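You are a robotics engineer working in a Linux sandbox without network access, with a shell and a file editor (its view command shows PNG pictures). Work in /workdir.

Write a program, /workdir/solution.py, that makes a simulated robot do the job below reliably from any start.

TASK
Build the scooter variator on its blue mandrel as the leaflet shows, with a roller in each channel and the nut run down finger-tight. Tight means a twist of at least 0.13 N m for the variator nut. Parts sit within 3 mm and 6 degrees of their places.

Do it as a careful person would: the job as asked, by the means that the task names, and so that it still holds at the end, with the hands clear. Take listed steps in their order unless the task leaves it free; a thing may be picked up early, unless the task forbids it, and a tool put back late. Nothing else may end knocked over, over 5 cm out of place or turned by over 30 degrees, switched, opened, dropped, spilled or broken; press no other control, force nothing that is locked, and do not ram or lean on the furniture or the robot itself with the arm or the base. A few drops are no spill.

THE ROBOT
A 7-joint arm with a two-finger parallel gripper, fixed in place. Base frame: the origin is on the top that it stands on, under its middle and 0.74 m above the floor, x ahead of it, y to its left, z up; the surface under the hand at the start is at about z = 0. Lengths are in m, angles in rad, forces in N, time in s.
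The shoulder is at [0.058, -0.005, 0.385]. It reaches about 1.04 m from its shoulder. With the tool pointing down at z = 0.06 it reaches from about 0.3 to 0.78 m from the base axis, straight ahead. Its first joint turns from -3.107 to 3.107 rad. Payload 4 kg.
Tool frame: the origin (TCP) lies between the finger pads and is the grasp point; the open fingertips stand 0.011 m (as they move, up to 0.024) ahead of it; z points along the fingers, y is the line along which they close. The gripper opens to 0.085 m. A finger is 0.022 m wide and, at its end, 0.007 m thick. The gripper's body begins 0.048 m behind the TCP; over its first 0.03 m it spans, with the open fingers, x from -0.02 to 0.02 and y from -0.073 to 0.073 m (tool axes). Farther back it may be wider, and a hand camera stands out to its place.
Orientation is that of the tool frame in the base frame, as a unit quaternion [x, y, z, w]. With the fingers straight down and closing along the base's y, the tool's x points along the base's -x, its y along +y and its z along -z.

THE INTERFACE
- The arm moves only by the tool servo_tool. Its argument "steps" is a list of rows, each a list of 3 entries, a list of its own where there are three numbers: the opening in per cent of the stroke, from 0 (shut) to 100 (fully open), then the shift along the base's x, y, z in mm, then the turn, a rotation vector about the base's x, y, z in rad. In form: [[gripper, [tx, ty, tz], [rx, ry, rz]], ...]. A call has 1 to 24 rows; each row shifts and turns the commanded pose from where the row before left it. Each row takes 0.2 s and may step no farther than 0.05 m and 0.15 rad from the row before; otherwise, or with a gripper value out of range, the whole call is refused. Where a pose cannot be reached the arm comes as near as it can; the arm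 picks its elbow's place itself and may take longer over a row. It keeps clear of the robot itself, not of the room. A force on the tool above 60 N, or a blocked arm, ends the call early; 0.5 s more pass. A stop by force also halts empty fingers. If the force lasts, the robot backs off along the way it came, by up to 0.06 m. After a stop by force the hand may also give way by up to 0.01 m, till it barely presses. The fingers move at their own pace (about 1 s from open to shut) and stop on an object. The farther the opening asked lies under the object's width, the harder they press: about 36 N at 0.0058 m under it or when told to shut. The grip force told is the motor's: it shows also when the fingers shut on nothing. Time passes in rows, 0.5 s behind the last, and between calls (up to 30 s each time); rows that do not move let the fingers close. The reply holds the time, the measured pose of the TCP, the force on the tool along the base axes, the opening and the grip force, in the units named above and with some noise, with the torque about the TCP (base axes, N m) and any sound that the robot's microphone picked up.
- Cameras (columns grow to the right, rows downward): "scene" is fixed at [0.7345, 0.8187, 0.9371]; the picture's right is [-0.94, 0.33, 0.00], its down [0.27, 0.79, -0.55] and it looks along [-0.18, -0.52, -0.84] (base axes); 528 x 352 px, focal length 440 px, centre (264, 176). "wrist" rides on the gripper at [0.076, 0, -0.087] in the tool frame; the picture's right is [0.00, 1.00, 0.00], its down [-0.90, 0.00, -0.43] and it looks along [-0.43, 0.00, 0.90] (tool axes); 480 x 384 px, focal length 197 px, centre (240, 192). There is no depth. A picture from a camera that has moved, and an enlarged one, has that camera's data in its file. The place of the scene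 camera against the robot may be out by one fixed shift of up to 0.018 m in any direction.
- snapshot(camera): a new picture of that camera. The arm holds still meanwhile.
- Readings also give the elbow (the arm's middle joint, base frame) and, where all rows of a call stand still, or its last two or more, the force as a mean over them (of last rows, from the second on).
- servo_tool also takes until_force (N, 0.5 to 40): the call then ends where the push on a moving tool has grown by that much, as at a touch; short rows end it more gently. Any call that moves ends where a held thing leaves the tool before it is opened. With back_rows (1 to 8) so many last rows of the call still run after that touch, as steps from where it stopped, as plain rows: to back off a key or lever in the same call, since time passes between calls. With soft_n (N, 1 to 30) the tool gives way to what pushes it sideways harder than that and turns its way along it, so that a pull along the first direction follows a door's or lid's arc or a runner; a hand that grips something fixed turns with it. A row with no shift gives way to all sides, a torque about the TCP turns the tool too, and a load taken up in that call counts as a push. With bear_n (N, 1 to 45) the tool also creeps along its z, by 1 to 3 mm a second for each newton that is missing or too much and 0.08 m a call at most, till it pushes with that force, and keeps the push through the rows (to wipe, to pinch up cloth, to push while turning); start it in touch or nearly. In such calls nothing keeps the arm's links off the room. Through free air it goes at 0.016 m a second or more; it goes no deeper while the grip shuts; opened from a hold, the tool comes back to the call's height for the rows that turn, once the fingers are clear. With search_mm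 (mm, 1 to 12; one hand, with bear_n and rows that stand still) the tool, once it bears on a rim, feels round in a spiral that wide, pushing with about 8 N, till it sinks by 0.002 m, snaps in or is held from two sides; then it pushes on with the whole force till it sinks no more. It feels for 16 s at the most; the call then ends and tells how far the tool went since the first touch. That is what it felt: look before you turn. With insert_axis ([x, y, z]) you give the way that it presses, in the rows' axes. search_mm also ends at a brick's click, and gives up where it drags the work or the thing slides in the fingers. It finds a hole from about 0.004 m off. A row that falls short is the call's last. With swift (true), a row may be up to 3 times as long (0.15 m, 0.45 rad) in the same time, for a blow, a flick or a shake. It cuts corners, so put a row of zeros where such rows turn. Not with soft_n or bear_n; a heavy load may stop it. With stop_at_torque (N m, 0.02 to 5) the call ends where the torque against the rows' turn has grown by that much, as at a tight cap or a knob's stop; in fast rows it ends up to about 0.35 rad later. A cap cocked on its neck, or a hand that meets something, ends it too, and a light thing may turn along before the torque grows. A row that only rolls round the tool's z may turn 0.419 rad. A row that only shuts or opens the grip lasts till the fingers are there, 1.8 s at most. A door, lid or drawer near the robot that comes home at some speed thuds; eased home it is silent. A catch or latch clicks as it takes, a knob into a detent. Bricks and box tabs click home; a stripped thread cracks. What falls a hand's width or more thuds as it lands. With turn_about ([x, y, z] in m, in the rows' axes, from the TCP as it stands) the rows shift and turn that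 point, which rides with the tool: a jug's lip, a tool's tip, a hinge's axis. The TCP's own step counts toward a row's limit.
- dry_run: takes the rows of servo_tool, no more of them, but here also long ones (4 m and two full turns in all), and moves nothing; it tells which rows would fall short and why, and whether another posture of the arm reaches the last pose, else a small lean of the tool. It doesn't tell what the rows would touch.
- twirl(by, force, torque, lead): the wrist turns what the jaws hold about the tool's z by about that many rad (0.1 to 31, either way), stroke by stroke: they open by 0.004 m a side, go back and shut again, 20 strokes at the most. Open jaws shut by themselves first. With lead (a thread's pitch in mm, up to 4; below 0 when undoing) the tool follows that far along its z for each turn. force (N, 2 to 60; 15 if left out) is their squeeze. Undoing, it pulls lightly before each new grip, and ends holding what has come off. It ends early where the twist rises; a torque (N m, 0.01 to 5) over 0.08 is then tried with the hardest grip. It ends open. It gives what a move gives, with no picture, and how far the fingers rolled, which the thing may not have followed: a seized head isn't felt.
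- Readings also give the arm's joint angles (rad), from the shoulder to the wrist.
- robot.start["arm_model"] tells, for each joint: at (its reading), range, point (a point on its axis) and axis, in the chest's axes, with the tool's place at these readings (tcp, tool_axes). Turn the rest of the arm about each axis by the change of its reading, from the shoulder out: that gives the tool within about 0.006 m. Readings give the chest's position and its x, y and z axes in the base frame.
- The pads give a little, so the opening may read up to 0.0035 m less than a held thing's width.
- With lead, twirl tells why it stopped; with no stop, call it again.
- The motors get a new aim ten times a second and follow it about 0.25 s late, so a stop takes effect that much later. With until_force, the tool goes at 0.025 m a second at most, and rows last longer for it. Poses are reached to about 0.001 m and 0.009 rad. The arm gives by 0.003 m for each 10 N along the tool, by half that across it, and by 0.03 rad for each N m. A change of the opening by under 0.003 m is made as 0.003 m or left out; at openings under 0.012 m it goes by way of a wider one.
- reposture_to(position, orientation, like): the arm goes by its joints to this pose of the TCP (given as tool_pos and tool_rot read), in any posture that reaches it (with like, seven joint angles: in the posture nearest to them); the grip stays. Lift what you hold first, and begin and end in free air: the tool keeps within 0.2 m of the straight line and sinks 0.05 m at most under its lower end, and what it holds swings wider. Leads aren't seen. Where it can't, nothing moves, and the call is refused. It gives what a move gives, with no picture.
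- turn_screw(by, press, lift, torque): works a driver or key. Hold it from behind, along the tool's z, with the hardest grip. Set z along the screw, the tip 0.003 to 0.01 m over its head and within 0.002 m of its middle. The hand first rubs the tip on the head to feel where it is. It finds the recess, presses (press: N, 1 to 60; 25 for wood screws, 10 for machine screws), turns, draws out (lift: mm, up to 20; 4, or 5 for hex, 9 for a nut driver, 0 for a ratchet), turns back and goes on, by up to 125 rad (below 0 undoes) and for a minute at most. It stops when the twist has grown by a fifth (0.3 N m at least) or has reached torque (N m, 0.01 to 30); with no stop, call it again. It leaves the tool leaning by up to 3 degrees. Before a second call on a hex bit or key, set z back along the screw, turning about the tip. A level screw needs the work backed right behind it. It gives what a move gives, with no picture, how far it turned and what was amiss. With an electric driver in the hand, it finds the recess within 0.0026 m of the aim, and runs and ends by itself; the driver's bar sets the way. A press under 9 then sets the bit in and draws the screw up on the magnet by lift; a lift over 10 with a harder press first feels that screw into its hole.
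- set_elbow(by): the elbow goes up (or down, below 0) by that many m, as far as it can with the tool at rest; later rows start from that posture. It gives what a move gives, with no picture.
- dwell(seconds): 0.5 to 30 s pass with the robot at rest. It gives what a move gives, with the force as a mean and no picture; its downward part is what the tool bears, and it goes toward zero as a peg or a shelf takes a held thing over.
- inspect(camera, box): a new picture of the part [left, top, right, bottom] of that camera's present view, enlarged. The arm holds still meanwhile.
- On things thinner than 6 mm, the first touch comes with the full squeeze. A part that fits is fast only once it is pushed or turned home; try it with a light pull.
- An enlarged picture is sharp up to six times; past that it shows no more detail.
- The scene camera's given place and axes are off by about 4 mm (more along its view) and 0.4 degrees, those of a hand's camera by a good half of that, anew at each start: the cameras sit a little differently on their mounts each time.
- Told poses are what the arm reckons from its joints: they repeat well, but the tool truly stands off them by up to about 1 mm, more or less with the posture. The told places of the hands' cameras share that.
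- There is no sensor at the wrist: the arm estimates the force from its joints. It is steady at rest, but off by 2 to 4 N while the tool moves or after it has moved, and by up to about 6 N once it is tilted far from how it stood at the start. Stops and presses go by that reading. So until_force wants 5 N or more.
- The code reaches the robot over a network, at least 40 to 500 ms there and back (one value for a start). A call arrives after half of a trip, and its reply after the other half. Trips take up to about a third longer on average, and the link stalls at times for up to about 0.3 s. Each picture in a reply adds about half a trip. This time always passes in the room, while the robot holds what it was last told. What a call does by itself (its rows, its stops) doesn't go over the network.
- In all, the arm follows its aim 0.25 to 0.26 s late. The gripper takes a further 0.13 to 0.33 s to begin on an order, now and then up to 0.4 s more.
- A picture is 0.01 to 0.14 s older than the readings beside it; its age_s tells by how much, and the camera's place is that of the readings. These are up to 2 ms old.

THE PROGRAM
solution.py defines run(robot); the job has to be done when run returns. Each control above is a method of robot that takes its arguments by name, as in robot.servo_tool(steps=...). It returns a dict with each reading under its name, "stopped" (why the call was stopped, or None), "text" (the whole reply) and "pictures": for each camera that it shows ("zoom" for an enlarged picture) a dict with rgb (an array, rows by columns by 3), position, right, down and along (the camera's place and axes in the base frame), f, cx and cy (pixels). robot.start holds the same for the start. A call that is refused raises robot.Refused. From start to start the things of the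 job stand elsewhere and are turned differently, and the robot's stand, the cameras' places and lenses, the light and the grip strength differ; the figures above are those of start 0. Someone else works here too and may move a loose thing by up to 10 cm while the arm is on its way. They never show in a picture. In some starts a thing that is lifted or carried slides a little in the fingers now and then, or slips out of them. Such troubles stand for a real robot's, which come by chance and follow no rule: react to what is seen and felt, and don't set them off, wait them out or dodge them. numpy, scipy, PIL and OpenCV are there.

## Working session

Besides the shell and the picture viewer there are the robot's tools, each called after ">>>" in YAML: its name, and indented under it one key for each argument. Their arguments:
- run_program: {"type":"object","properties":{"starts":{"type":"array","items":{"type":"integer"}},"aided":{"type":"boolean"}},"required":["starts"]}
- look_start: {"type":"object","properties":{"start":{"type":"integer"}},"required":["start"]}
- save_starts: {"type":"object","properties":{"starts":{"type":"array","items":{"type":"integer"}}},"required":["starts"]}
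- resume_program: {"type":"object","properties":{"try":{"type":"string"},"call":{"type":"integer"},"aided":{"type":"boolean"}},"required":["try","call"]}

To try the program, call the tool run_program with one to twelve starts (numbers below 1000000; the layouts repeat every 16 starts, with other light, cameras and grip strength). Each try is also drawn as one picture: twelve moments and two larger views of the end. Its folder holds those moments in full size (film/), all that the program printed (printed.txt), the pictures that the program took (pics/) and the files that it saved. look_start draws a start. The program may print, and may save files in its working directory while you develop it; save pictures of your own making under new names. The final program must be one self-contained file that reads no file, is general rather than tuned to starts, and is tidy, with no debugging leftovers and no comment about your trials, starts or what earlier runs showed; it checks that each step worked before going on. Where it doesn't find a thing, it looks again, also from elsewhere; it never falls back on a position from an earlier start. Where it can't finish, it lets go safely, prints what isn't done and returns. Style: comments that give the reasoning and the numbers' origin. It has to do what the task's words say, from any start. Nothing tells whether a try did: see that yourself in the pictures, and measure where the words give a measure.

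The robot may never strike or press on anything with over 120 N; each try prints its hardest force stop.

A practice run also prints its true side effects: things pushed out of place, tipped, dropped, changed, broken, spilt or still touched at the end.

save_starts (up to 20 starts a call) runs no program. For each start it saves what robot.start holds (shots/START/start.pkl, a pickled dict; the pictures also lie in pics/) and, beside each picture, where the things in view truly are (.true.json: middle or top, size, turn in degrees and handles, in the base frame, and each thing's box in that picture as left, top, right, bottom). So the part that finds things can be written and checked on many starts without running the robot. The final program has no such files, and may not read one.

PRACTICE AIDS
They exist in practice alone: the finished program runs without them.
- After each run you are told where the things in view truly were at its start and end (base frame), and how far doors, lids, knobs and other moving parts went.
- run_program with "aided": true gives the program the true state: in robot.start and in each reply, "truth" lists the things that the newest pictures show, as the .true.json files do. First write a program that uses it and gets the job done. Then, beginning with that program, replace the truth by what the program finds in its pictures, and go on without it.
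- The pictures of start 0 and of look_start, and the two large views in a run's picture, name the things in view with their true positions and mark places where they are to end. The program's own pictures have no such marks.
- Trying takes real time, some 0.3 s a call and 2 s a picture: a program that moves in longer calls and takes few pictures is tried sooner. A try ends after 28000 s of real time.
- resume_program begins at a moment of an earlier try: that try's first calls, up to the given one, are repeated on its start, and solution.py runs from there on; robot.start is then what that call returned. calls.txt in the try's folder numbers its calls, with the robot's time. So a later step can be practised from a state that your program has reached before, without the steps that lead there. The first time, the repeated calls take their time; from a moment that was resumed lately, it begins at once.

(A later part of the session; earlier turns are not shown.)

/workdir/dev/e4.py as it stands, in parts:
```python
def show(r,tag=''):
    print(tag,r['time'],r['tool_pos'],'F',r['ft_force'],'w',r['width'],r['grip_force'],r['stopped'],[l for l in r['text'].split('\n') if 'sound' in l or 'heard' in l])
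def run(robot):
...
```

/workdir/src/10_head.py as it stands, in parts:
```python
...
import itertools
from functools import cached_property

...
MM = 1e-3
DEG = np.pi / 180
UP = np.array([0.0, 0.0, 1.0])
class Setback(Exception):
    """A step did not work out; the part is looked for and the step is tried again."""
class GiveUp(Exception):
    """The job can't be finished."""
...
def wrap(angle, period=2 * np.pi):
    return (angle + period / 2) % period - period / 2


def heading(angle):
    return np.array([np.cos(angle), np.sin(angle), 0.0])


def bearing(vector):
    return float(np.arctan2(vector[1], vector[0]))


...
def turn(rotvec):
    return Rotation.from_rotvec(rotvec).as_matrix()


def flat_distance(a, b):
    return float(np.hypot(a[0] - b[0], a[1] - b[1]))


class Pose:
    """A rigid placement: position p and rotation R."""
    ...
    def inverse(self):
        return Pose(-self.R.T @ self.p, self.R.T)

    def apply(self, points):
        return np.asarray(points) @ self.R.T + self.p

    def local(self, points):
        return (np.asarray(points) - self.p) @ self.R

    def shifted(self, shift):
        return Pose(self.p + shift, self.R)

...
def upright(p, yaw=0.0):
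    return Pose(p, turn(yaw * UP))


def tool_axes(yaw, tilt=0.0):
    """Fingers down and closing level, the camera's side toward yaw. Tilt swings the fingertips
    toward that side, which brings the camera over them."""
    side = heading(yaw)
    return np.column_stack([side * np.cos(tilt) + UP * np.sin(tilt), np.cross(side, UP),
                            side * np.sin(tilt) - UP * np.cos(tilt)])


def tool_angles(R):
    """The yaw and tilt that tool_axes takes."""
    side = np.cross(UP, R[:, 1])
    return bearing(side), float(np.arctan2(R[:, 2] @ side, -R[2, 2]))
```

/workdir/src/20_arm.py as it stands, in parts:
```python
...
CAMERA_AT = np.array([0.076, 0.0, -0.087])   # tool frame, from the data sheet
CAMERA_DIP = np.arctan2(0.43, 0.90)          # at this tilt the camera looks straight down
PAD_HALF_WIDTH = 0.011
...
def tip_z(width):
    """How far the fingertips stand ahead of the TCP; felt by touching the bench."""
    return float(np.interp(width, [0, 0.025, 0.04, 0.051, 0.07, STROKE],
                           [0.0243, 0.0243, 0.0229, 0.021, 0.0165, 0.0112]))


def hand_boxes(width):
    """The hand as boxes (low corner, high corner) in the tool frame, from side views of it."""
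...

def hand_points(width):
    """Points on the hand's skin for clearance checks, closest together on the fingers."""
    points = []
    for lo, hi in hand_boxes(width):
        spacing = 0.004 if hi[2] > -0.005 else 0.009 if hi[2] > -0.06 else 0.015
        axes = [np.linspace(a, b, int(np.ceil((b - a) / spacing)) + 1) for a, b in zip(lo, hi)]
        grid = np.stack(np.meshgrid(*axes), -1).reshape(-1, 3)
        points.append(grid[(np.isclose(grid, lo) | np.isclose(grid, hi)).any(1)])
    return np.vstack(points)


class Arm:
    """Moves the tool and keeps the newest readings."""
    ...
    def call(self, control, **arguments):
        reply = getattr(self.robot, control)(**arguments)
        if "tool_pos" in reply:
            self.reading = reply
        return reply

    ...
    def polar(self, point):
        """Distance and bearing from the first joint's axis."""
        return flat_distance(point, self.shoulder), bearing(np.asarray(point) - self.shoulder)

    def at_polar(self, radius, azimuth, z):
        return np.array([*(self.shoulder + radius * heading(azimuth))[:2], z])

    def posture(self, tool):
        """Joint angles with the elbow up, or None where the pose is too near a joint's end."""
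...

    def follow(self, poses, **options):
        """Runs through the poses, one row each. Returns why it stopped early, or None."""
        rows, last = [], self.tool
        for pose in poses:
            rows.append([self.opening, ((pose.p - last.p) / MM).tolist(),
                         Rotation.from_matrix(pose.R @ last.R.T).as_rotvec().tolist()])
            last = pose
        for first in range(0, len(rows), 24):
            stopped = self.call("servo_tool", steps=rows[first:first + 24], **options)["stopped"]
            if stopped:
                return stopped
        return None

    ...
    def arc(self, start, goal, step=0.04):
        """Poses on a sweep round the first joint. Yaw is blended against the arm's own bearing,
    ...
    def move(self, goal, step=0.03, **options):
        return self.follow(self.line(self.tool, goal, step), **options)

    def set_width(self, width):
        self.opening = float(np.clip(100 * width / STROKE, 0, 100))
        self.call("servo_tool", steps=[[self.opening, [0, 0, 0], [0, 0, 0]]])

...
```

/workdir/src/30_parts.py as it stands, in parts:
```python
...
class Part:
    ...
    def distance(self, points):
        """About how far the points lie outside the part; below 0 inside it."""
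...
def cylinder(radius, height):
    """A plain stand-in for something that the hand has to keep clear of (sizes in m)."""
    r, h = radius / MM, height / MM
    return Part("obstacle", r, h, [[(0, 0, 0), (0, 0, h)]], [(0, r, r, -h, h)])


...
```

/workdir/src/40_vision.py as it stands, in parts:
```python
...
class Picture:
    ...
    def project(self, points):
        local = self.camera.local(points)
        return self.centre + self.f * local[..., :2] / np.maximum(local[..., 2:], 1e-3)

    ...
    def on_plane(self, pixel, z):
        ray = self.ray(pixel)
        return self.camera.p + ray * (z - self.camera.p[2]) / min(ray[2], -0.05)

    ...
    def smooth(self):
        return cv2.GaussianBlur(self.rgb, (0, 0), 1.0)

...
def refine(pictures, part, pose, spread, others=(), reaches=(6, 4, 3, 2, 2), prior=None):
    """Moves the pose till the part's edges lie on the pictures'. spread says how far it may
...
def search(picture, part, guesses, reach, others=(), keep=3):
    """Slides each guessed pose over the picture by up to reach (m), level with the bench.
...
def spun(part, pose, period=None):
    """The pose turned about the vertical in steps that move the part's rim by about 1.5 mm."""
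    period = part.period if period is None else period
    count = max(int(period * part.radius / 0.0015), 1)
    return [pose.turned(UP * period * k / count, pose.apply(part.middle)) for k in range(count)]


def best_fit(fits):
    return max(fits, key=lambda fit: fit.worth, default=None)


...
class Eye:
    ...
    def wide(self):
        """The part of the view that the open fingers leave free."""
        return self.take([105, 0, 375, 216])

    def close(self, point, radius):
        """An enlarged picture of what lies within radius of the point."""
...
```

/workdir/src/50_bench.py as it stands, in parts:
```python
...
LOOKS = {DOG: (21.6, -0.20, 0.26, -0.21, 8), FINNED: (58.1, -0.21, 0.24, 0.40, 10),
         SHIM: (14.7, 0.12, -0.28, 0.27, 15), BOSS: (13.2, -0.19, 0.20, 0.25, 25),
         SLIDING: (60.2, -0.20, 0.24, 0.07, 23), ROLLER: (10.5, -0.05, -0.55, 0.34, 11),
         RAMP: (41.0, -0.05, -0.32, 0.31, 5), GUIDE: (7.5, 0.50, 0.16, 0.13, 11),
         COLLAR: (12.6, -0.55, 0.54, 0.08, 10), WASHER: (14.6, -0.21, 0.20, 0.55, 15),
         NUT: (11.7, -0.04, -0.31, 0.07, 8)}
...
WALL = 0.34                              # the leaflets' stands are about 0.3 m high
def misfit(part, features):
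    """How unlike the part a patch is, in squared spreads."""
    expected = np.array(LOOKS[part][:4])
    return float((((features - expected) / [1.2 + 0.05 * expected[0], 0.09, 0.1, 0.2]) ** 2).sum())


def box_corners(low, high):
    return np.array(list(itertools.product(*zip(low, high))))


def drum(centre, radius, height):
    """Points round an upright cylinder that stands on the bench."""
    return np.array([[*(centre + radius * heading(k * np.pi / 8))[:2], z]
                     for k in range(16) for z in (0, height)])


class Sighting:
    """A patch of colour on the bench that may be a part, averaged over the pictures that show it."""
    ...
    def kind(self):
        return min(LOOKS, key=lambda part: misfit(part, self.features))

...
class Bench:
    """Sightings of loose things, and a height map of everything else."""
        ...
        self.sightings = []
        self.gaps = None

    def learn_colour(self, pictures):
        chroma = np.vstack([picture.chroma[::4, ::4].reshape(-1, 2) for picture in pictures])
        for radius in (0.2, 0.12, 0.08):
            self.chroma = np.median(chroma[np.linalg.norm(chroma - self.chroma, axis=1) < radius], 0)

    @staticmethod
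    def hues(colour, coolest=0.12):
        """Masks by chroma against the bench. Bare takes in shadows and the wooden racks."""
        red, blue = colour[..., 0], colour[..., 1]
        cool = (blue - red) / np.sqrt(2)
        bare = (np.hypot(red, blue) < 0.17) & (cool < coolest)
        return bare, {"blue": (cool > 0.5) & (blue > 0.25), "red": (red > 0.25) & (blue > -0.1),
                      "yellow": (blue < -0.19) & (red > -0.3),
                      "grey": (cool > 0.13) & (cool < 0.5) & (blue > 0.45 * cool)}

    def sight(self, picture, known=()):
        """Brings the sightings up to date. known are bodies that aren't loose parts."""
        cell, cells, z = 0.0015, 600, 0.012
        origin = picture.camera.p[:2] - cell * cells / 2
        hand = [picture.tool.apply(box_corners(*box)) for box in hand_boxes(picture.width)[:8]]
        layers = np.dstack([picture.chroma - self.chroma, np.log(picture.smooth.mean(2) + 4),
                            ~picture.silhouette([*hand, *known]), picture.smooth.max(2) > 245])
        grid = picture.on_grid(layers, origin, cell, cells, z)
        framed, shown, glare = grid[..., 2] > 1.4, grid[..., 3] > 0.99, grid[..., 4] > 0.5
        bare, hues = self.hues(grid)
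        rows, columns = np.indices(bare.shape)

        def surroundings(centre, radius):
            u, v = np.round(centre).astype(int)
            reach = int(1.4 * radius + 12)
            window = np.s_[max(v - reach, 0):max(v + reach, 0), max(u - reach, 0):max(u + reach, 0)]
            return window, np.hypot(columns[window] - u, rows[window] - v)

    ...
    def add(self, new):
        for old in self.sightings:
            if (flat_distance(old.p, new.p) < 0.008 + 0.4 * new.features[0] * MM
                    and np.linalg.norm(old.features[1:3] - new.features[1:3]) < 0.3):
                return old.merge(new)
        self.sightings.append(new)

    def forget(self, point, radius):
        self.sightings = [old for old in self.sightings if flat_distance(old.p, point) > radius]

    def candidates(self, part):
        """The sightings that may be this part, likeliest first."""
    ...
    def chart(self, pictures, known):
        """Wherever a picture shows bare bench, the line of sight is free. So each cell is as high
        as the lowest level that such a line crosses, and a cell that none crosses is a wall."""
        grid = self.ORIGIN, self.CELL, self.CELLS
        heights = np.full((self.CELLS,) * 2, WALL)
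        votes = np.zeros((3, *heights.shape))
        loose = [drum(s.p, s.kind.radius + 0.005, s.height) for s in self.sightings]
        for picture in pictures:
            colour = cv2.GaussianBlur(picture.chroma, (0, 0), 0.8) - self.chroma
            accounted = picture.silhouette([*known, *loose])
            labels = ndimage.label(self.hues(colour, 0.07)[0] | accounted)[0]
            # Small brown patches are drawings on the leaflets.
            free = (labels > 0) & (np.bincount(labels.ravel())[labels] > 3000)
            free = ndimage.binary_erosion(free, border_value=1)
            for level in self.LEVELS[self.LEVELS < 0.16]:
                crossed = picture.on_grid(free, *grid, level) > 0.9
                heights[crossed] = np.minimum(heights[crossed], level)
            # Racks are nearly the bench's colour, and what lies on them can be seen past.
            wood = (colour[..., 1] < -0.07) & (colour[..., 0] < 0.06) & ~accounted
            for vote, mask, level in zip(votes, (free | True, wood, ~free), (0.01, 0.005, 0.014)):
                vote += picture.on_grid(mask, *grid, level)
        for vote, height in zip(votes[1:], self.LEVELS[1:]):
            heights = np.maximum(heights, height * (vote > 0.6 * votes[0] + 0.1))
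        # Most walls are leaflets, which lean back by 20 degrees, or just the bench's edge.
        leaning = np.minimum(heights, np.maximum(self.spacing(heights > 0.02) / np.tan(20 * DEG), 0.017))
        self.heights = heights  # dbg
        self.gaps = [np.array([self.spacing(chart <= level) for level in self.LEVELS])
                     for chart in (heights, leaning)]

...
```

View /workdir/pics/a.png

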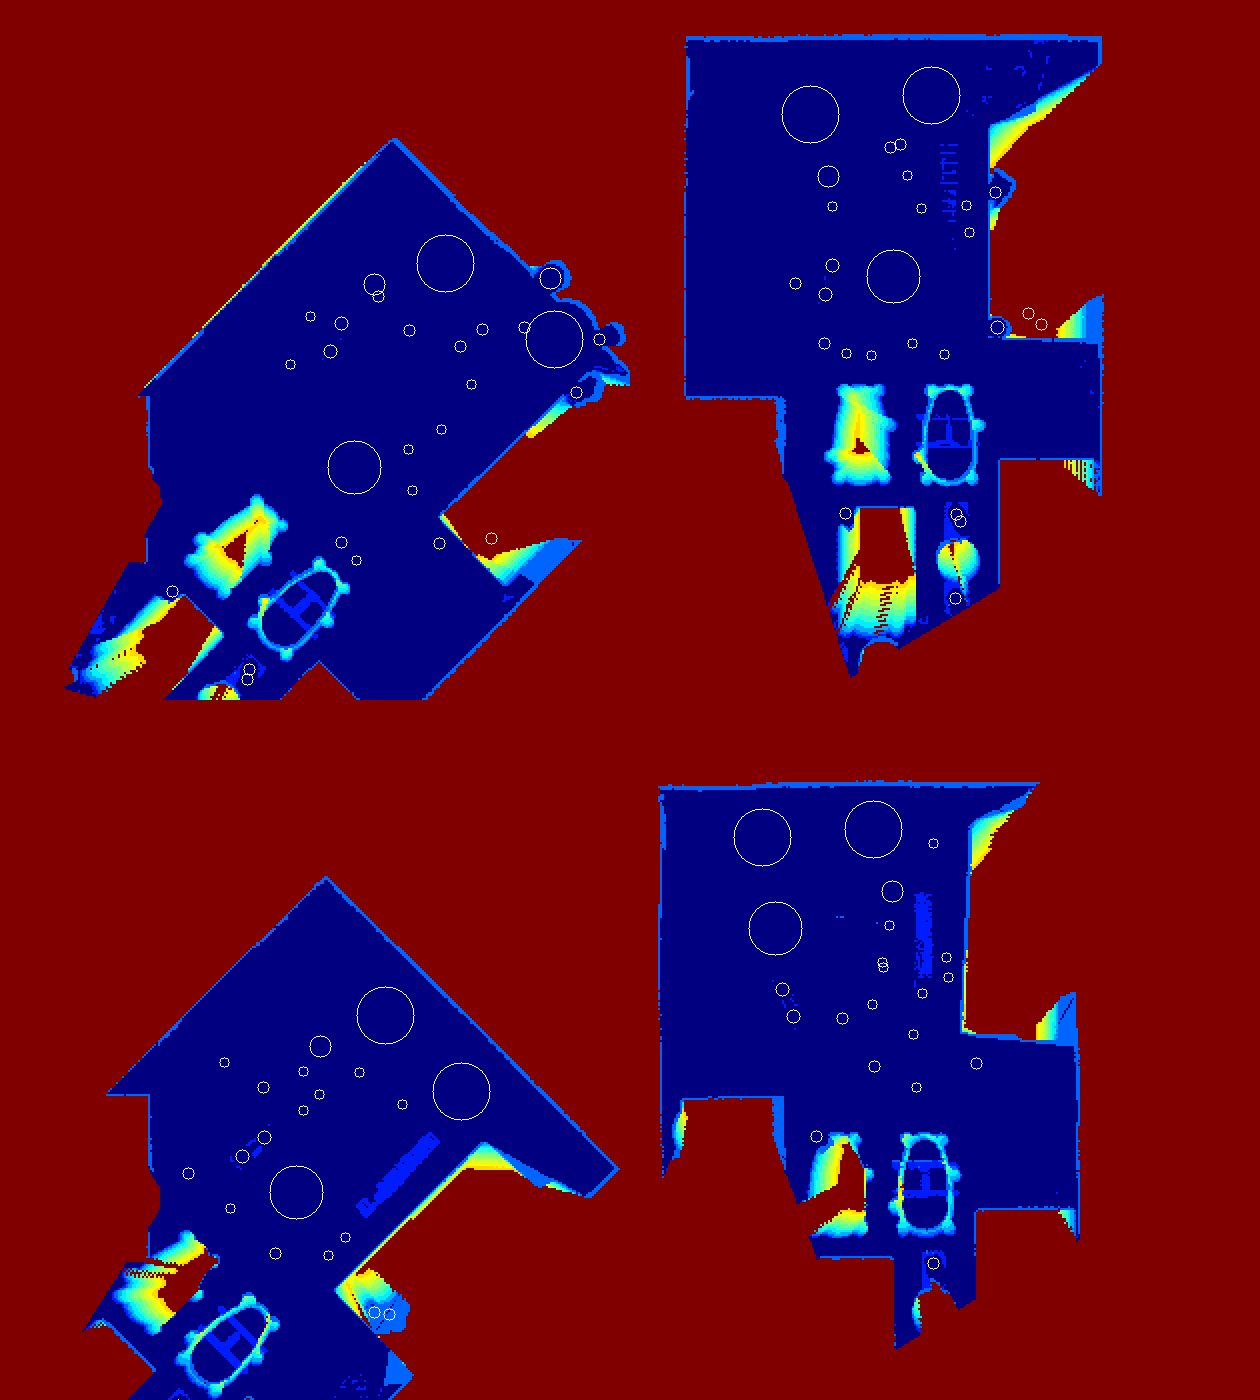

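```bash
cd /workdir; python - <<'E'
p='src/50_bench.py'; s=open(p).read()
old=s[s.index('    @staticmethod\n    def hues'):s.index('    def sight(')]
new='''    def bare(self, picture, coolest, also=False):
        """The pixels that show the bench, with its shadows and wooden racks. coolest bounds the
        shift toward grey: sheen on the bench reaches 0.12, the wall in shade begins at 0.08."""
        red, blue = np.moveaxis(cv2.GaussianBlur(picture.chroma, (0, 0), 0.8) - self.chroma, 2, 0)
        labels = ndimage.label(((np.hypot(red, blue) < 0.17) & (blue - red < coolest * 1.41)) | also)[0]
        # Small brown patches are drawings on the leaflets.
        return (labels > 0) & (np.bincount(labels.ravel())[labels] > 3000)

    @staticmethod
    def hues(colour):
        """Masks of the parts' colours, from the chroma less the bench's."""
        red, blue = colour[..., 0], colour[..., 1]
        cool = (blue - red) / 1.41
        return {"blue": (cool > 0.5) & (blue > 0.25), "red": (red > 0.25) & (blue > -0.1),
                "yellow": (blue < -0.19) & (red > -0.3),
                "grey": (cool > 0.13) & (cool < 0.5) & (blue > 0.45 * cool)}

'''
s=s.replace(old,new)
s=s.replace('''picture.smooth.max(2) > 245])''','''picture.smooth.max(2) > 245,
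                            self.bare(picture, 0.12)])''')
s=s.replace("bare, hues = self.hues(grid)","bare, hues = grid[..., 5] > 0.5, self.hues(grid)")
old=s[s.index('            labels = ndimage.label(self.hues(colour, 0.07)'):s.index('            for level in self.LEVELS[self.LEVELS')]
s=s.replace(old,'''            free = ndimage.binary_erosion(self.bare(picture, 0.07, accounted), border_value=1)
''')
s=s.replace("s.height) for s in self.sightings]","s.height) for s in self.sightings\n                 if s.alone > 0.85]")
open(p,'w').write(s)
E
cat > src/60_grips.py <<'E'


# ---------------------------------------------------------------------------------------------
# How the parts lie and how they are held
# ---------------------------------------------------------------------------------------------

ON_SIDE = turn([0, np.pi / 2, 0])
UPSIDE_DOWN = turn([np.pi, 0, 0])
REST_HEIGHT = 0.014

# How high over a part's underside the fingers end, best first (mm). The large parts are wider
# than the jaws and are held by their hubs; shim and washer stand out over their rails.
FINGER_FLOORS = {DOG: (1.5, 4), FINNED: (21.5,), SHIM: (-4,), BOSS: (15,), SLIDING: (22.7,),
                 ROLLER: (1.5, 5), RAMP: (7.8,), GUIDE: (8.5,), COLLAR: (2, 5), WASHER: (-3,),
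                 NUT: (4.5,)}
GRIP_WIDTHS = {DOG: 45.4, FINNED: 30.2, SHIM: 30.2, BOSS: 24, SLIDING: 36.2, ROLLER: 20,
               RAMP: 30.2, GUIDE: 18, COLLAR: 26, WASHER: 28.2, NUT: 19}
SQUEEZE = 0.006     # so far under the width, the jaws press with their full 36 N


def stances(part):
    """The ways in which the part can lie, the usual one first."""
    attitudes = {ROLLER: [ON_SIDE, np.eye(3)], BOSS: [np.eye(3), ON_SIDE],
                 COLLAR: [np.eye(3), ON_SIDE], NUT: [np.eye(3), UPSIDE_DOWN],
                 GUIDE: [np.eye(3), UPSIDE_DOWN, ON_SIDE, turn([np.pi / 2, 0, 0]),
                         turn([-np.pi / 2, 0, 0])]}
    poses = [part.stance(R) for R in attitudes.get(part, [np.eye(3)])]
    return [upright(REST_HEIGHT * UP), *poses] if part in (SHIM, WASHER) else poses


def righted(part, pose):
    """Rings and the dog are the same either way up: the description whose z points upward."""
    if part in (DOG, SHIM, BOSS, COLLAR, WASHER, ROLLER) and pose.R[2, 2] < 0:
        return pose @ Pose(2 * part.middle, UPSIDE_DOWN)
    return pose


def quarter_turns(part, pose):
    """How many quarter turns the part lacks to lie as it is built in."""
    turns = int(round(righted(part, pose).lean / (np.pi / 2)))
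    return 1 - turns if part is ROLLER else turns


def closing_lines(part, pose):
    """The level directions along which the jaws can close on the part, each with its width."""
    width = GRIP_WIDTHS[part] * MM
    if part is GUIDE:
        lines = [(pose.R[:, 1], width), (pose.R[:, 0], 0.014)]
    elif abs(pose.R[2, 2]) > 0.7:
        lines = [(heading(pose.yaw + angle), width)
                 for angle in np.arange(0, np.pi - 0.01, part.period if part in (DOG, NUT) else 15 * DEG)]
    else:
        lines = [(np.cross(UP, pose.R[:, 2]), width)]
        lines += [(pose.R[:, 2], part.height)] if part is ROLLER else []
    return [(bearing(line), width) for line, width in lines if abs(line[2]) < 0.5]


def fingertips_at(point, yaw, tilt, width):
    """The tool pose that has the middle of the fingertips at the point."""
    R = tool_axes(yaw, tilt)
    return Pose(point - tip_z(width) * R[:, 2], R)


def pinch(fit, yaw, tilt, width, floor, reach=np.inf):
    """The tool pose whose pads end at height floor and cover the part's middle. Tilted pads touch
    it near their lowest corner; their other corner goes at most reach beyond the middle."""
    sine, cosine = abs(np.sin(tilt)), np.cos(tilt)
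    inset = min(PAD_HALF_WIDTH * cosine, 0.0025 * cosine / max(sine, 1e-6))
    ahead = min(2 * PAD_HALF_WIDTH * cosine - inset, reach) - PAD_HALF_WIDTH * cosine
    tips = fit.middle + np.sign(tilt) * ahead * heading(yaw)
    return fingertips_at(np.array([*tips[:2], floor + PAD_HALF_WIDTH * sine]), yaw, tilt, width)


class Grip:
    """A way to take a part: the tool's pose, the part's width there, and the turn about the
    closing line that is to follow before it is set down again (None if it is built in as held)."""

    def __init__(self, tool, width, cost, turn_over=None):
        self.tool, self.width, self.cost, self.turn_over = tool, width, cost, turn_over
        self.opening = width + 0.012


def grips(fit):
    """All grips on the part where it lies, with a cost for being less sure than the best."""
    part, pose = fit.part, righted(fit.part, fit.pose)
    outline = pose.apply(part.points)
    bottom, lacking = outline[:, 2].min(), quarter_turns(part, pose)
    for line, width in closing_lines(part, pose):
        proper = lacking == 0 and np.isclose(width, part.height if part is ROLLER else GRIP_WIDTHS[part] * MM)
        for yaw in (line + np.pi / 2, line - np.pi / 2):
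            for tilt in np.arange(-42, 59, 5) * DEG + 2 * DEG:
                if proper and part is ROLLER:
                    # Its middle lies on the tool's axis, so that any tilt will do for the channel.
                    for cost, depth in enumerate((0.004, 0.0015)):
                        tips = fit.middle + depth * tool_axes(yaw, tilt)[:, 2]
                        yield Grip(fingertips_at(tips, yaw, tilt, width), width, 0.4 * cost)
                elif lacking == 0:
                    for cost, floor in enumerate(FINGER_FLOORS[part]):
                        tool = pinch(fit, yaw, tilt, width, max(bottom + floor * MM, 0.0004))
                        yield Grip(tool, width, 0.4 * cost, None if proper else 0.0)
                elif abs(tilt) > 30 * DEG:
                    # The side that the fingers point to comes to lie below.
                    ahead = np.sign(tilt) * heading(yaw)
                    turned = pose.turned(np.cross(UP, ahead) * np.pi / 2, fit.middle)
                    if quarter_turns(part, turned) < lacking:
                        reach = ((outline - fit.middle) @ ahead).max() - 0.002
                        tool = pinch(fit, yaw, tilt, width, bottom + 0.002, reach)
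                        yield Grip(tool, width, 0.0, -np.sign(tilt) * np.pi / 2)
E
cat > src/70_job.py <<'E'


# ---------------------------------------------------------------------------------------------
# Getting about, looking, taking and putting down
# ---------------------------------------------------------------------------------------------

TRAVEL_HEIGHT = 0.22     # of the TCP: what hangs from the fingers then clears the shaft by 25 mm
HOVER = 0.045            # the last look at a part is taken from so far over the grip
TOUCH = 6.0              # N; the force estimate wanders by up to 4 N in a move
SURE = 0.5               # the share of its edges that a part has to show
ON_BENCH = (0.01, 0.01, 0.0004, 0.004, 0.004, 0.3)      # spreads of a fit: x, y, z and turns


class Hand:
    """The arm and its camera, with what is known of the bench."""

    def __init__(self, robot):
        self.arm = Arm(robot)
        self.eye, self.bench = Eye(self.arm), Bench()
        self.mandrel = None
        self.built = []          # (part, pose) of all that sits on the mandrel
        self.held = None         # a Fit in the tool frame
        self.grip = None

    def fixed(self):
        return [(MANDREL, self.mandrel), *self.built] if self.mandrel else []

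    def bodies(self):
        """The mandrel and what is built on it, as convex bodies with 3 mm to spare."""
        if not self.mandrel:
            return []
        plate = self.mandrel.apply(box_corners((-0.064, -0.047, 0), (0.064, 0.047, 0.012)))
        stack = [pose.apply(drum(np.zeros(3), part.radius + 0.003, part.height))
                 for part, pose in self.built]
        return [plate, drum(self.mandrel.p, 0.011, 0.15), *stack]

    def obstacles(self, spare=None):
        """What the hand has to clear on its way down to the bench, but for the part spared."""
        things = [(MANDREL, self.mandrel)] if self.mandrel else []
        things += [(cylinder(part.radius, pose.p[2] + part.height), upright(pose.p * [1, 1, 0]))
                   for part, pose in self.built if part not in (ROLLER, GUIDE)]
        for sighting in self.bench.sightings:
            if not spare or flat_distance(sighting.p, spare.middle) > spare.part.radius + 0.004:
                radius = sighting.kind.radius + (0.002 if sighting.kind is ROLLER else 0)
                things.append((cylinder(radius, sighting.height), upright(sighting.p * [1, 1, 0])))
        return things

    def crowding(self, tool, width, things):
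        """0 where the hand has ample room, more where it has less, infinite where it would touch."""
        points = tool.apply(hand_points(width))
        if points[:, 2].min() < 0 or self.arm.posture(tool) is None:
            return np.inf
        gap, cost = 1.0, 0.0
        if self.bench.gaps:
            gap = self.bench.gap(points) - 0.002
            if gap <= 0:
                gap, cost = self.bench.gap(points, leaning=True) - 0.002, 3.0
        for part, pose in things:
            near = points[points[:, 2] < pose.p[2] + part.height + 0.012]
            if gap > 0 and len(near) and flat_distance(tool.p, pose.p) < 0.4:
                gap = min(gap, part.distance(pose.local(near)).min() - 0.0005)
        return cost + 2 * max(1 - gap / 0.012, 0) ** 2 if gap > 0 else np.inf

    def awkwardness(self, tool):
        """A small cost for postures far from the plain one."""
        yaw, tilt = tool_angles(tool.R)
        return 0.3 * (wrap(yaw - self.arm.polar(tool.p)[1]) / np.pi) ** 2

    def reachable(self, *poses):
        """Asks the robot, which also knows its own stand, whether it can pass through the poses."""
        rows = self.arm.rows(poses)
        return not self.arm.call("dry_run", steps=rows).get("would fall short")

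    def travel(self, goal):
        """Straight up, across and straight down to the goal."""
        start = self.arm.tool
        for height in (TRAVEL_HEIGHT, 0.3, WALL + 0.06):
            first, last = (pose.shifted(UP * max(height - pose.p[2], 0)) for pose in (start, goal))
            across = self.arm.arc(first, last)
            margin = 0.06 if self.held and self.held.part.radius > 0.05 else 0.01
            if not self.bench.gaps or all(
                    self.bench.gap(pose.apply(hand_points(self.arm.width)), leaning=True) > 0.01
                    and self.bench.gap(pose.p[None] - 0.05 * UP, leaning=True) > margin
                    for pose in across[1:-1]):
                break
        self.go([*self.arm.line(start, first), *across, *self.arm.line(last, goal)])

    def go(self, poses):
        stopped = self.arm.follow(poses)
        if stopped:
            raise Setback(stopped)
        miss = self.arm.tool.inverse() @ poses[-1]
        log('  go', len(poses), 'miss', (self.arm.tool.p - poses[-1].p) / MM, Rotation.from_matrix(miss.R).magnitude() / DEG)  # dbg
        if np.linalg.norm(miss.p) > 0.006 or Rotation.from_matrix(miss.R).magnitude() > 3 * DEG:
            raise Setback("the arm fell short of its aim")

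    def lower(self, goal, force=TOUCH):
        """Moves gently to the goal. Returns how far short of it something was touched, or None."""
        stopped = self.arm.move(goal, step=0.005, until_force=force)
        log('  lower', stopped, 'miss', (self.arm.tool.p - goal.p) / MM, self.arm.reading['ft_force'])  # dbg
        if self.held and not self.holding():
            raise Setback("it slipped out")
        return self.arm.tool.p[2] - goal.p[2] if stopped else None

    def holding(self):
        """Empty jaws would have gone on by the squeeze."""
        return self.arm.width > self.grip.width - SQUEEZE + 0.0018

    def view(self, point, slant, distance, side=0.0):
        """Brings the camera to see the point from that distance, about so far from the vertical,
        and if it can from that side (0 is the robot's)."""
        azimuth, things = self.arm.polar(point)[1], self.obstacles()
        options = []
        for swing, tilt, off in itertools.product(range(-135, 136, 45), range(-25, 46, 10), (0, 14, 28)):
            R = tool_axes(azimuth + swing * DEG, tilt * DEG)
            angle = (tilt + off) * DEG - CAMERA_DIP
            along = np.sin(angle) * heading(azimuth + swing * DEG) - np.cos(angle) * UP
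            wanted = np.sin(slant) * heading(azimuth + side) - np.cos(slant) * UP
            cost = 5 * np.linalg.norm(along - wanted) + abs(swing) / 200 + abs(tilt - 10) / 100 + off / 100
            options.append((cost, Pose(point - distance * along - R @ CAMERA_AT, R)))
        for _, tool in sorted(options, key=lambda option: option[0]):
            if self.crowding(tool, self.arm.width, things) < 0.01 and self.reachable(tool):
                return self.travel(tool)
        raise Setback("there is no room to look at it")

    def glance(self):
        picture = self.eye.wide()
        self.bench.sight(picture, self.bodies())
        return picture

    def sweep(self, azimuth, spread, twist=0.0):
        """Takes overlapping pictures from 0.52 m up, in three arcs about the robot."""
        pictures = []
        for ring, (radius, tilt, step) in enumerate(((0.33, 0, 32), (0.46, 10, 22), (0.58, 18, 17))):
            count = int(spread * (1 - 0.2 * ring) / (step * DEG) + 0.5)
            for k in range(-count, count + 1)[::1 - 2 * (ring % 2)]:
                at = azimuth + k * step * DEG + twist / 3
                R = tool_axes(at + twist, tilt * DEG)
                tool = Pose(self.arm.at_polar(radius, at, 0.52) - R @ CAMERA_AT, R)
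                if self.arm.posture(tool) is not None and self.reachable(tool):
                    self.travel(tool)
                    pictures.append(self.glance())
        return pictures

    def measure(self, pictures, part, near, reach):
        """Fits the part, lying in any of its ways, within reach of a point."""
        fits = []
        for rank, stance in enumerate(stances(part)):
            start = stance.shifted(near * [1, 1, 0])
            seen_at = pictures[-1].on_plane(pictures[-1].project(near), start.apply(part.middle)[2])
            start = start.shifted((seen_at - near) * [1, 1, 0])
            guesses = spun(part, start, None if abs(stance.R[2, 2]) > 0.7 else part.period or np.pi)
            for guess in search(pictures[-1], part, guesses, reach, self.fixed()):
                fit = refine(pictures, part, guess, ON_BENCH, self.fixed())
                fit.worth -= 0.1 * abs(fit.worth) * (rank > 0)
                fits.append(fit)
        return best_fit(fits) or Fit(part, upright(near))

    def find(self, part):
        """Returns the part's sighting, its fit and the picture that this came from."""
        for round_ in range(4):
            tried = []
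            while len(tried) < 5:
                sighting = next((s for s in self.bench.candidates(part) if s not in tried), None)
                if not sighting:
                    break
                tried.append(sighting)
                self.view(sighting.p, 15 * DEG, 0.33, side=2.0 * (round_ + sighting.setbacks))
                self.glance()
                if sighting not in self.bench.sightings:
                    continue
                picture = self.eye.close(sighting.p, part.radius + 0.03)
                fit = self.measure([picture], part, sighting.p, 0.016)
                rivals = [self.measure([picture], other, sighting.p, 0.016) for other in LOOKS
                          if other is not part and misfit(other, sighting.features) < misfit(part, sighting.features) + 8]
                dbg('find', picture, fit, self.fixed(), [(r.part.name, round(r.share, 2), round(r.worth, 3)) for r in rivals])  # dbg
                if fit.share > SURE and best_fit([fit, *rivals]) is fit:
                    return sighting, fit, picture
                sighting.setbacks += 1
            self.sweep(self.arm.polar(self.mandrel.p)[1], (55 + 15 * round_) * DEG, (-1) ** round_ * 0.5)
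        raise GiveUp(f"no {part.name} was found")

    def choose_grip(self, fit, things, further):
        """The best grip that has room. further gives the cost of what is to follow from a grip."""
        options = sorted(grips(fit), key=lambda grip: self.plain_cost(fit, grip))
        rated = []
        for grip in options:
            cost = self.plain_cost(fit, grip)
            if len(rated) >= 4 and cost > rated[3][0]:
                break
            if self.arm.posture(grip.tool.shifted(UP * (TRAVEL_HEIGHT - grip.tool.p[2]))) is None:
                continue
            if self.crowding(grip.tool, grip.width, things) == np.inf:
                continue
            crowding, grip.opening = min(
                (self.crowding(grip.tool, grip.width + play, things) + extra, grip.width + play)
                for play, extra in ((0.012, 0), (0.006, 0.5)))
            if crowding < np.inf:
                cost += crowding + further(grip)
            if crowding < np.inf and cost < np.inf:
                rated = sorted([*rated, (cost, grip)], key=lambda pair: pair[0])
        for cost, grip in rated:
            if self.reachable(grip.tool.shifted(UP * (TRAVEL_HEIGHT - grip.tool.p[2])), grip.tool):
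                log('  grip', 'cost', cost, 'yaw/tilt', wrap(tool_angles(grip.tool.R)[0] - self.arm.polar(grip.tool.p)[1]) / DEG, tool_angles(grip.tool.R)[1] / DEG, 'open', grip.opening, 'turn', grip.turn_over, 'r', self.arm.polar(grip.tool.p)[0])  # dbg
                return grip
        return None

    def plain_cost(self, fit, grip):
        tilt = tool_angles(grip.tool.R)[1]
        if grip.turn_over:
            return grip.cost + self.awkwardness(grip.tool) + abs(abs(tilt) - 45 * DEG)
        return (grip.cost + self.awkwardness(grip.tool) + (tilt / (30 * DEG)) ** 2
                + (4 if grip.turn_over is not None else 0))

    def take(self, fit, picture, grip):
        """Looks again from just over the part, grips it and lifts it."""
        part = fit.part
        self.arm.set_width(grip.opening)
        self.travel(grip.tool.shifted(HOVER * UP))
        near = self.eye.close(fit.middle, part.radius + 0.015)
        again = best_fit([refine([near], part, guess, ON_BENCH, self.fixed())
                          for guess in search(near, part, [fit.pose], 0.004, self.fixed(), keep=2)])
        dbg('hover', near, again, self.fixed(), again and (again.middle - fit.middle) / MM)  # dbg
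        if not again or again.share < 0.7 * min(fit.share, 0.7):
            raise Setback("it isn't where it was")
        change = again.pose @ fit.pose.inverse()
        if part.period == 0 and abs(fit.pose.R[2, 2]) > 0.7:
            tool = grip.tool.shifted(again.middle - fit.middle)
        else:
            tool = grip.tool.turned(change.yaw * UP, fit.middle).shifted(again.middle - fit.middle)
        self.go(self.arm.line(self.arm.tool, tool.shifted(0.03 * UP)))
        short = self.lower(tool)
        if short is not None and short > 0.0015:
            raise Setback("the fingers met something")
        self.grip = grip
        self.arm.set_width(grip.width - SQUEEZE)
        log('  closed', self.arm.width / MM, 'for', grip.width / MM, self.arm.reading['grip_force'])  # dbg
        if not self.holding() or self.arm.width > grip.width + 0.0015:
            raise Setback("the fingers didn't close on it")
        self.bench.forget(again.middle, part.radius + 0.004)
        pose = self.arm.tool.inverse() @ righted(part, again.pose)
        self.held = Fit(part, pose.shifted([0, -pose.apply(part.middle)[1], 0]))
        self.go(self.arm.line(self.arm.tool, self.arm.tool.shifted(HOVER * UP), step=0.012))

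    def look_in_hand(self):
        """Measures how the part sits between the fingers, where it may have slid or swung."""
        part, tool = self.held.part, self.arm.tool
        expected = tool @ self.held.pose
        picture = self.eye.close(expected.apply(part.middle), part.radius + 0.01)
        spread = (0.003, 0.003, 0.002, 0.05, 0.05, 0.05)
        fit = best_fit([refine([picture], part, guess, spread, self.fixed())
                        for guess in [expected, *search(picture, part, [expected], 0.006, self.fixed())]])
        change = picture.tool.inverse() @ fit.pose
        dbg('hand', picture, fit, self.fixed(), (change.apply(part.middle) - self.held.middle) / MM, Rotation.from_matrix(change.R @ self.held.pose.R.T).as_rotvec() / DEG)  # dbg
        if fit.share < 0.35:
            raise Setback("it can't be made out in the fingers")
        self.held = Fit(part, change)

    def let_go(self):
        self.arm.set_width(self.grip.width + 0.005)
        self.held = None

    def put_aside(self):
        """Sets the held part down where there is room all round, turned over if its grip says so."""
        part, held = self.held.part, self.held.pose
        tilt = tool_angles(self.grip.tool.R)[1] + (self.grip.turn_over or 0)
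        things, options = self.obstacles(), []
        azimuth = self.arm.polar(self.mandrel.p)[1]
        for radius, swing in itertools.product(np.arange(0.32, 0.66, 0.03), np.arange(-0.9, 0.9, 0.06)):
            spot = self.arm.at_polar(radius, azimuth + swing, 0.005)
            room = min(self.bench.gap(spot[None]), flat_distance(spot, self.mandrel.p) - 0.11,
                       *(other.distance(pose.local(spot[None]))[0] for other, pose in things))
            if room > part.radius + 0.01:
                options.append((min(room - part.radius, 0.06) - 0.05 * abs(radius - 0.5), spot))
        for _, spot in sorted(options, key=lambda option: -option[0]):
            for swing in (0, np.pi / 2, -np.pi / 2):
                R = tool_axes(self.arm.polar(spot)[1] + swing, tilt)
                outline = held.apply(part.points) @ R.T
                middle = R @ held.apply(part.middle)
                tool = Pose([*(spot - middle)[:2], -outline[:, 2].min()], R)
                above = tool.shifted(UP * (TRAVEL_HEIGHT - tool.p[2]))
                if (self.crowding(tool.shifted(0.001 * UP), self.grip.width + 0.005, things) < 1
                        and self.arm.posture(above) is not None and self.reachable(above, tool)):
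                    log('  aside', spot, tilt / DEG, swing)  # dbg
                    self.travel(tool.shifted(0.02 * UP))
                    self.lower(tool.shifted(-0.002 * UP))
                    self.let_go()
                    self.bench.add(Sighting(spot, np.array(LOOKS[part][:4]), 1.0))
                    return self.go(self.arm.line(self.arm.tool, self.arm.tool.shifted(HOVER * UP), step=0.012))
        raise GiveUp(f"there is no room to set the {part.name} down")
E
python - <<'E'
p='/workdir/src/20_arm.py'; s=open(p).read()
old=s[s.index('    def follow('):s.index('        for first in range(0, len(rows), 24)')]
new='''    def rows(self, poses):
        return [[self.opening, ((pose.p - last.p) / MM).tolist(),
                 Rotation.from_matrix(pose.R @ last.R.T).as_rotvec().tolist()]
                for last, pose in zip([self.tool, *poses], poses)]

    def follow(self, poses, **options):
        """Runs through the poses, one row each. Returns why it stopped early, or None."""
        rows = self.rows(poses)
'''
s=s.replace(old,new)
s=s.replace('''def hand_points(width):
    """Points on the hand's skin for clearance checks, closest together on the fingers."""
    points = []
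    for lo, hi in hand_boxes(width):''','''def hand_points(width):
    """Points on the hand's skin for clearance checks, closest together on the fingers."""
    return skin(round(width, 3))


@cache
def skin(width):
    points = []
    for lo, hi in hand_boxes(width):''')
open(p,'w').write(s)
p='/workdir/src/10_head.py'; s=open(p).read()
s=s.replace('from functools import cached_property','from functools import cache, cached_property')
open(p,'w').write(s)
E
python --version; grep -h -m3 -i "dry" runs/00[2-8]_start1/printed.txt | head -5 | cut -c1-600
```

```text
Python 3.13.15
```

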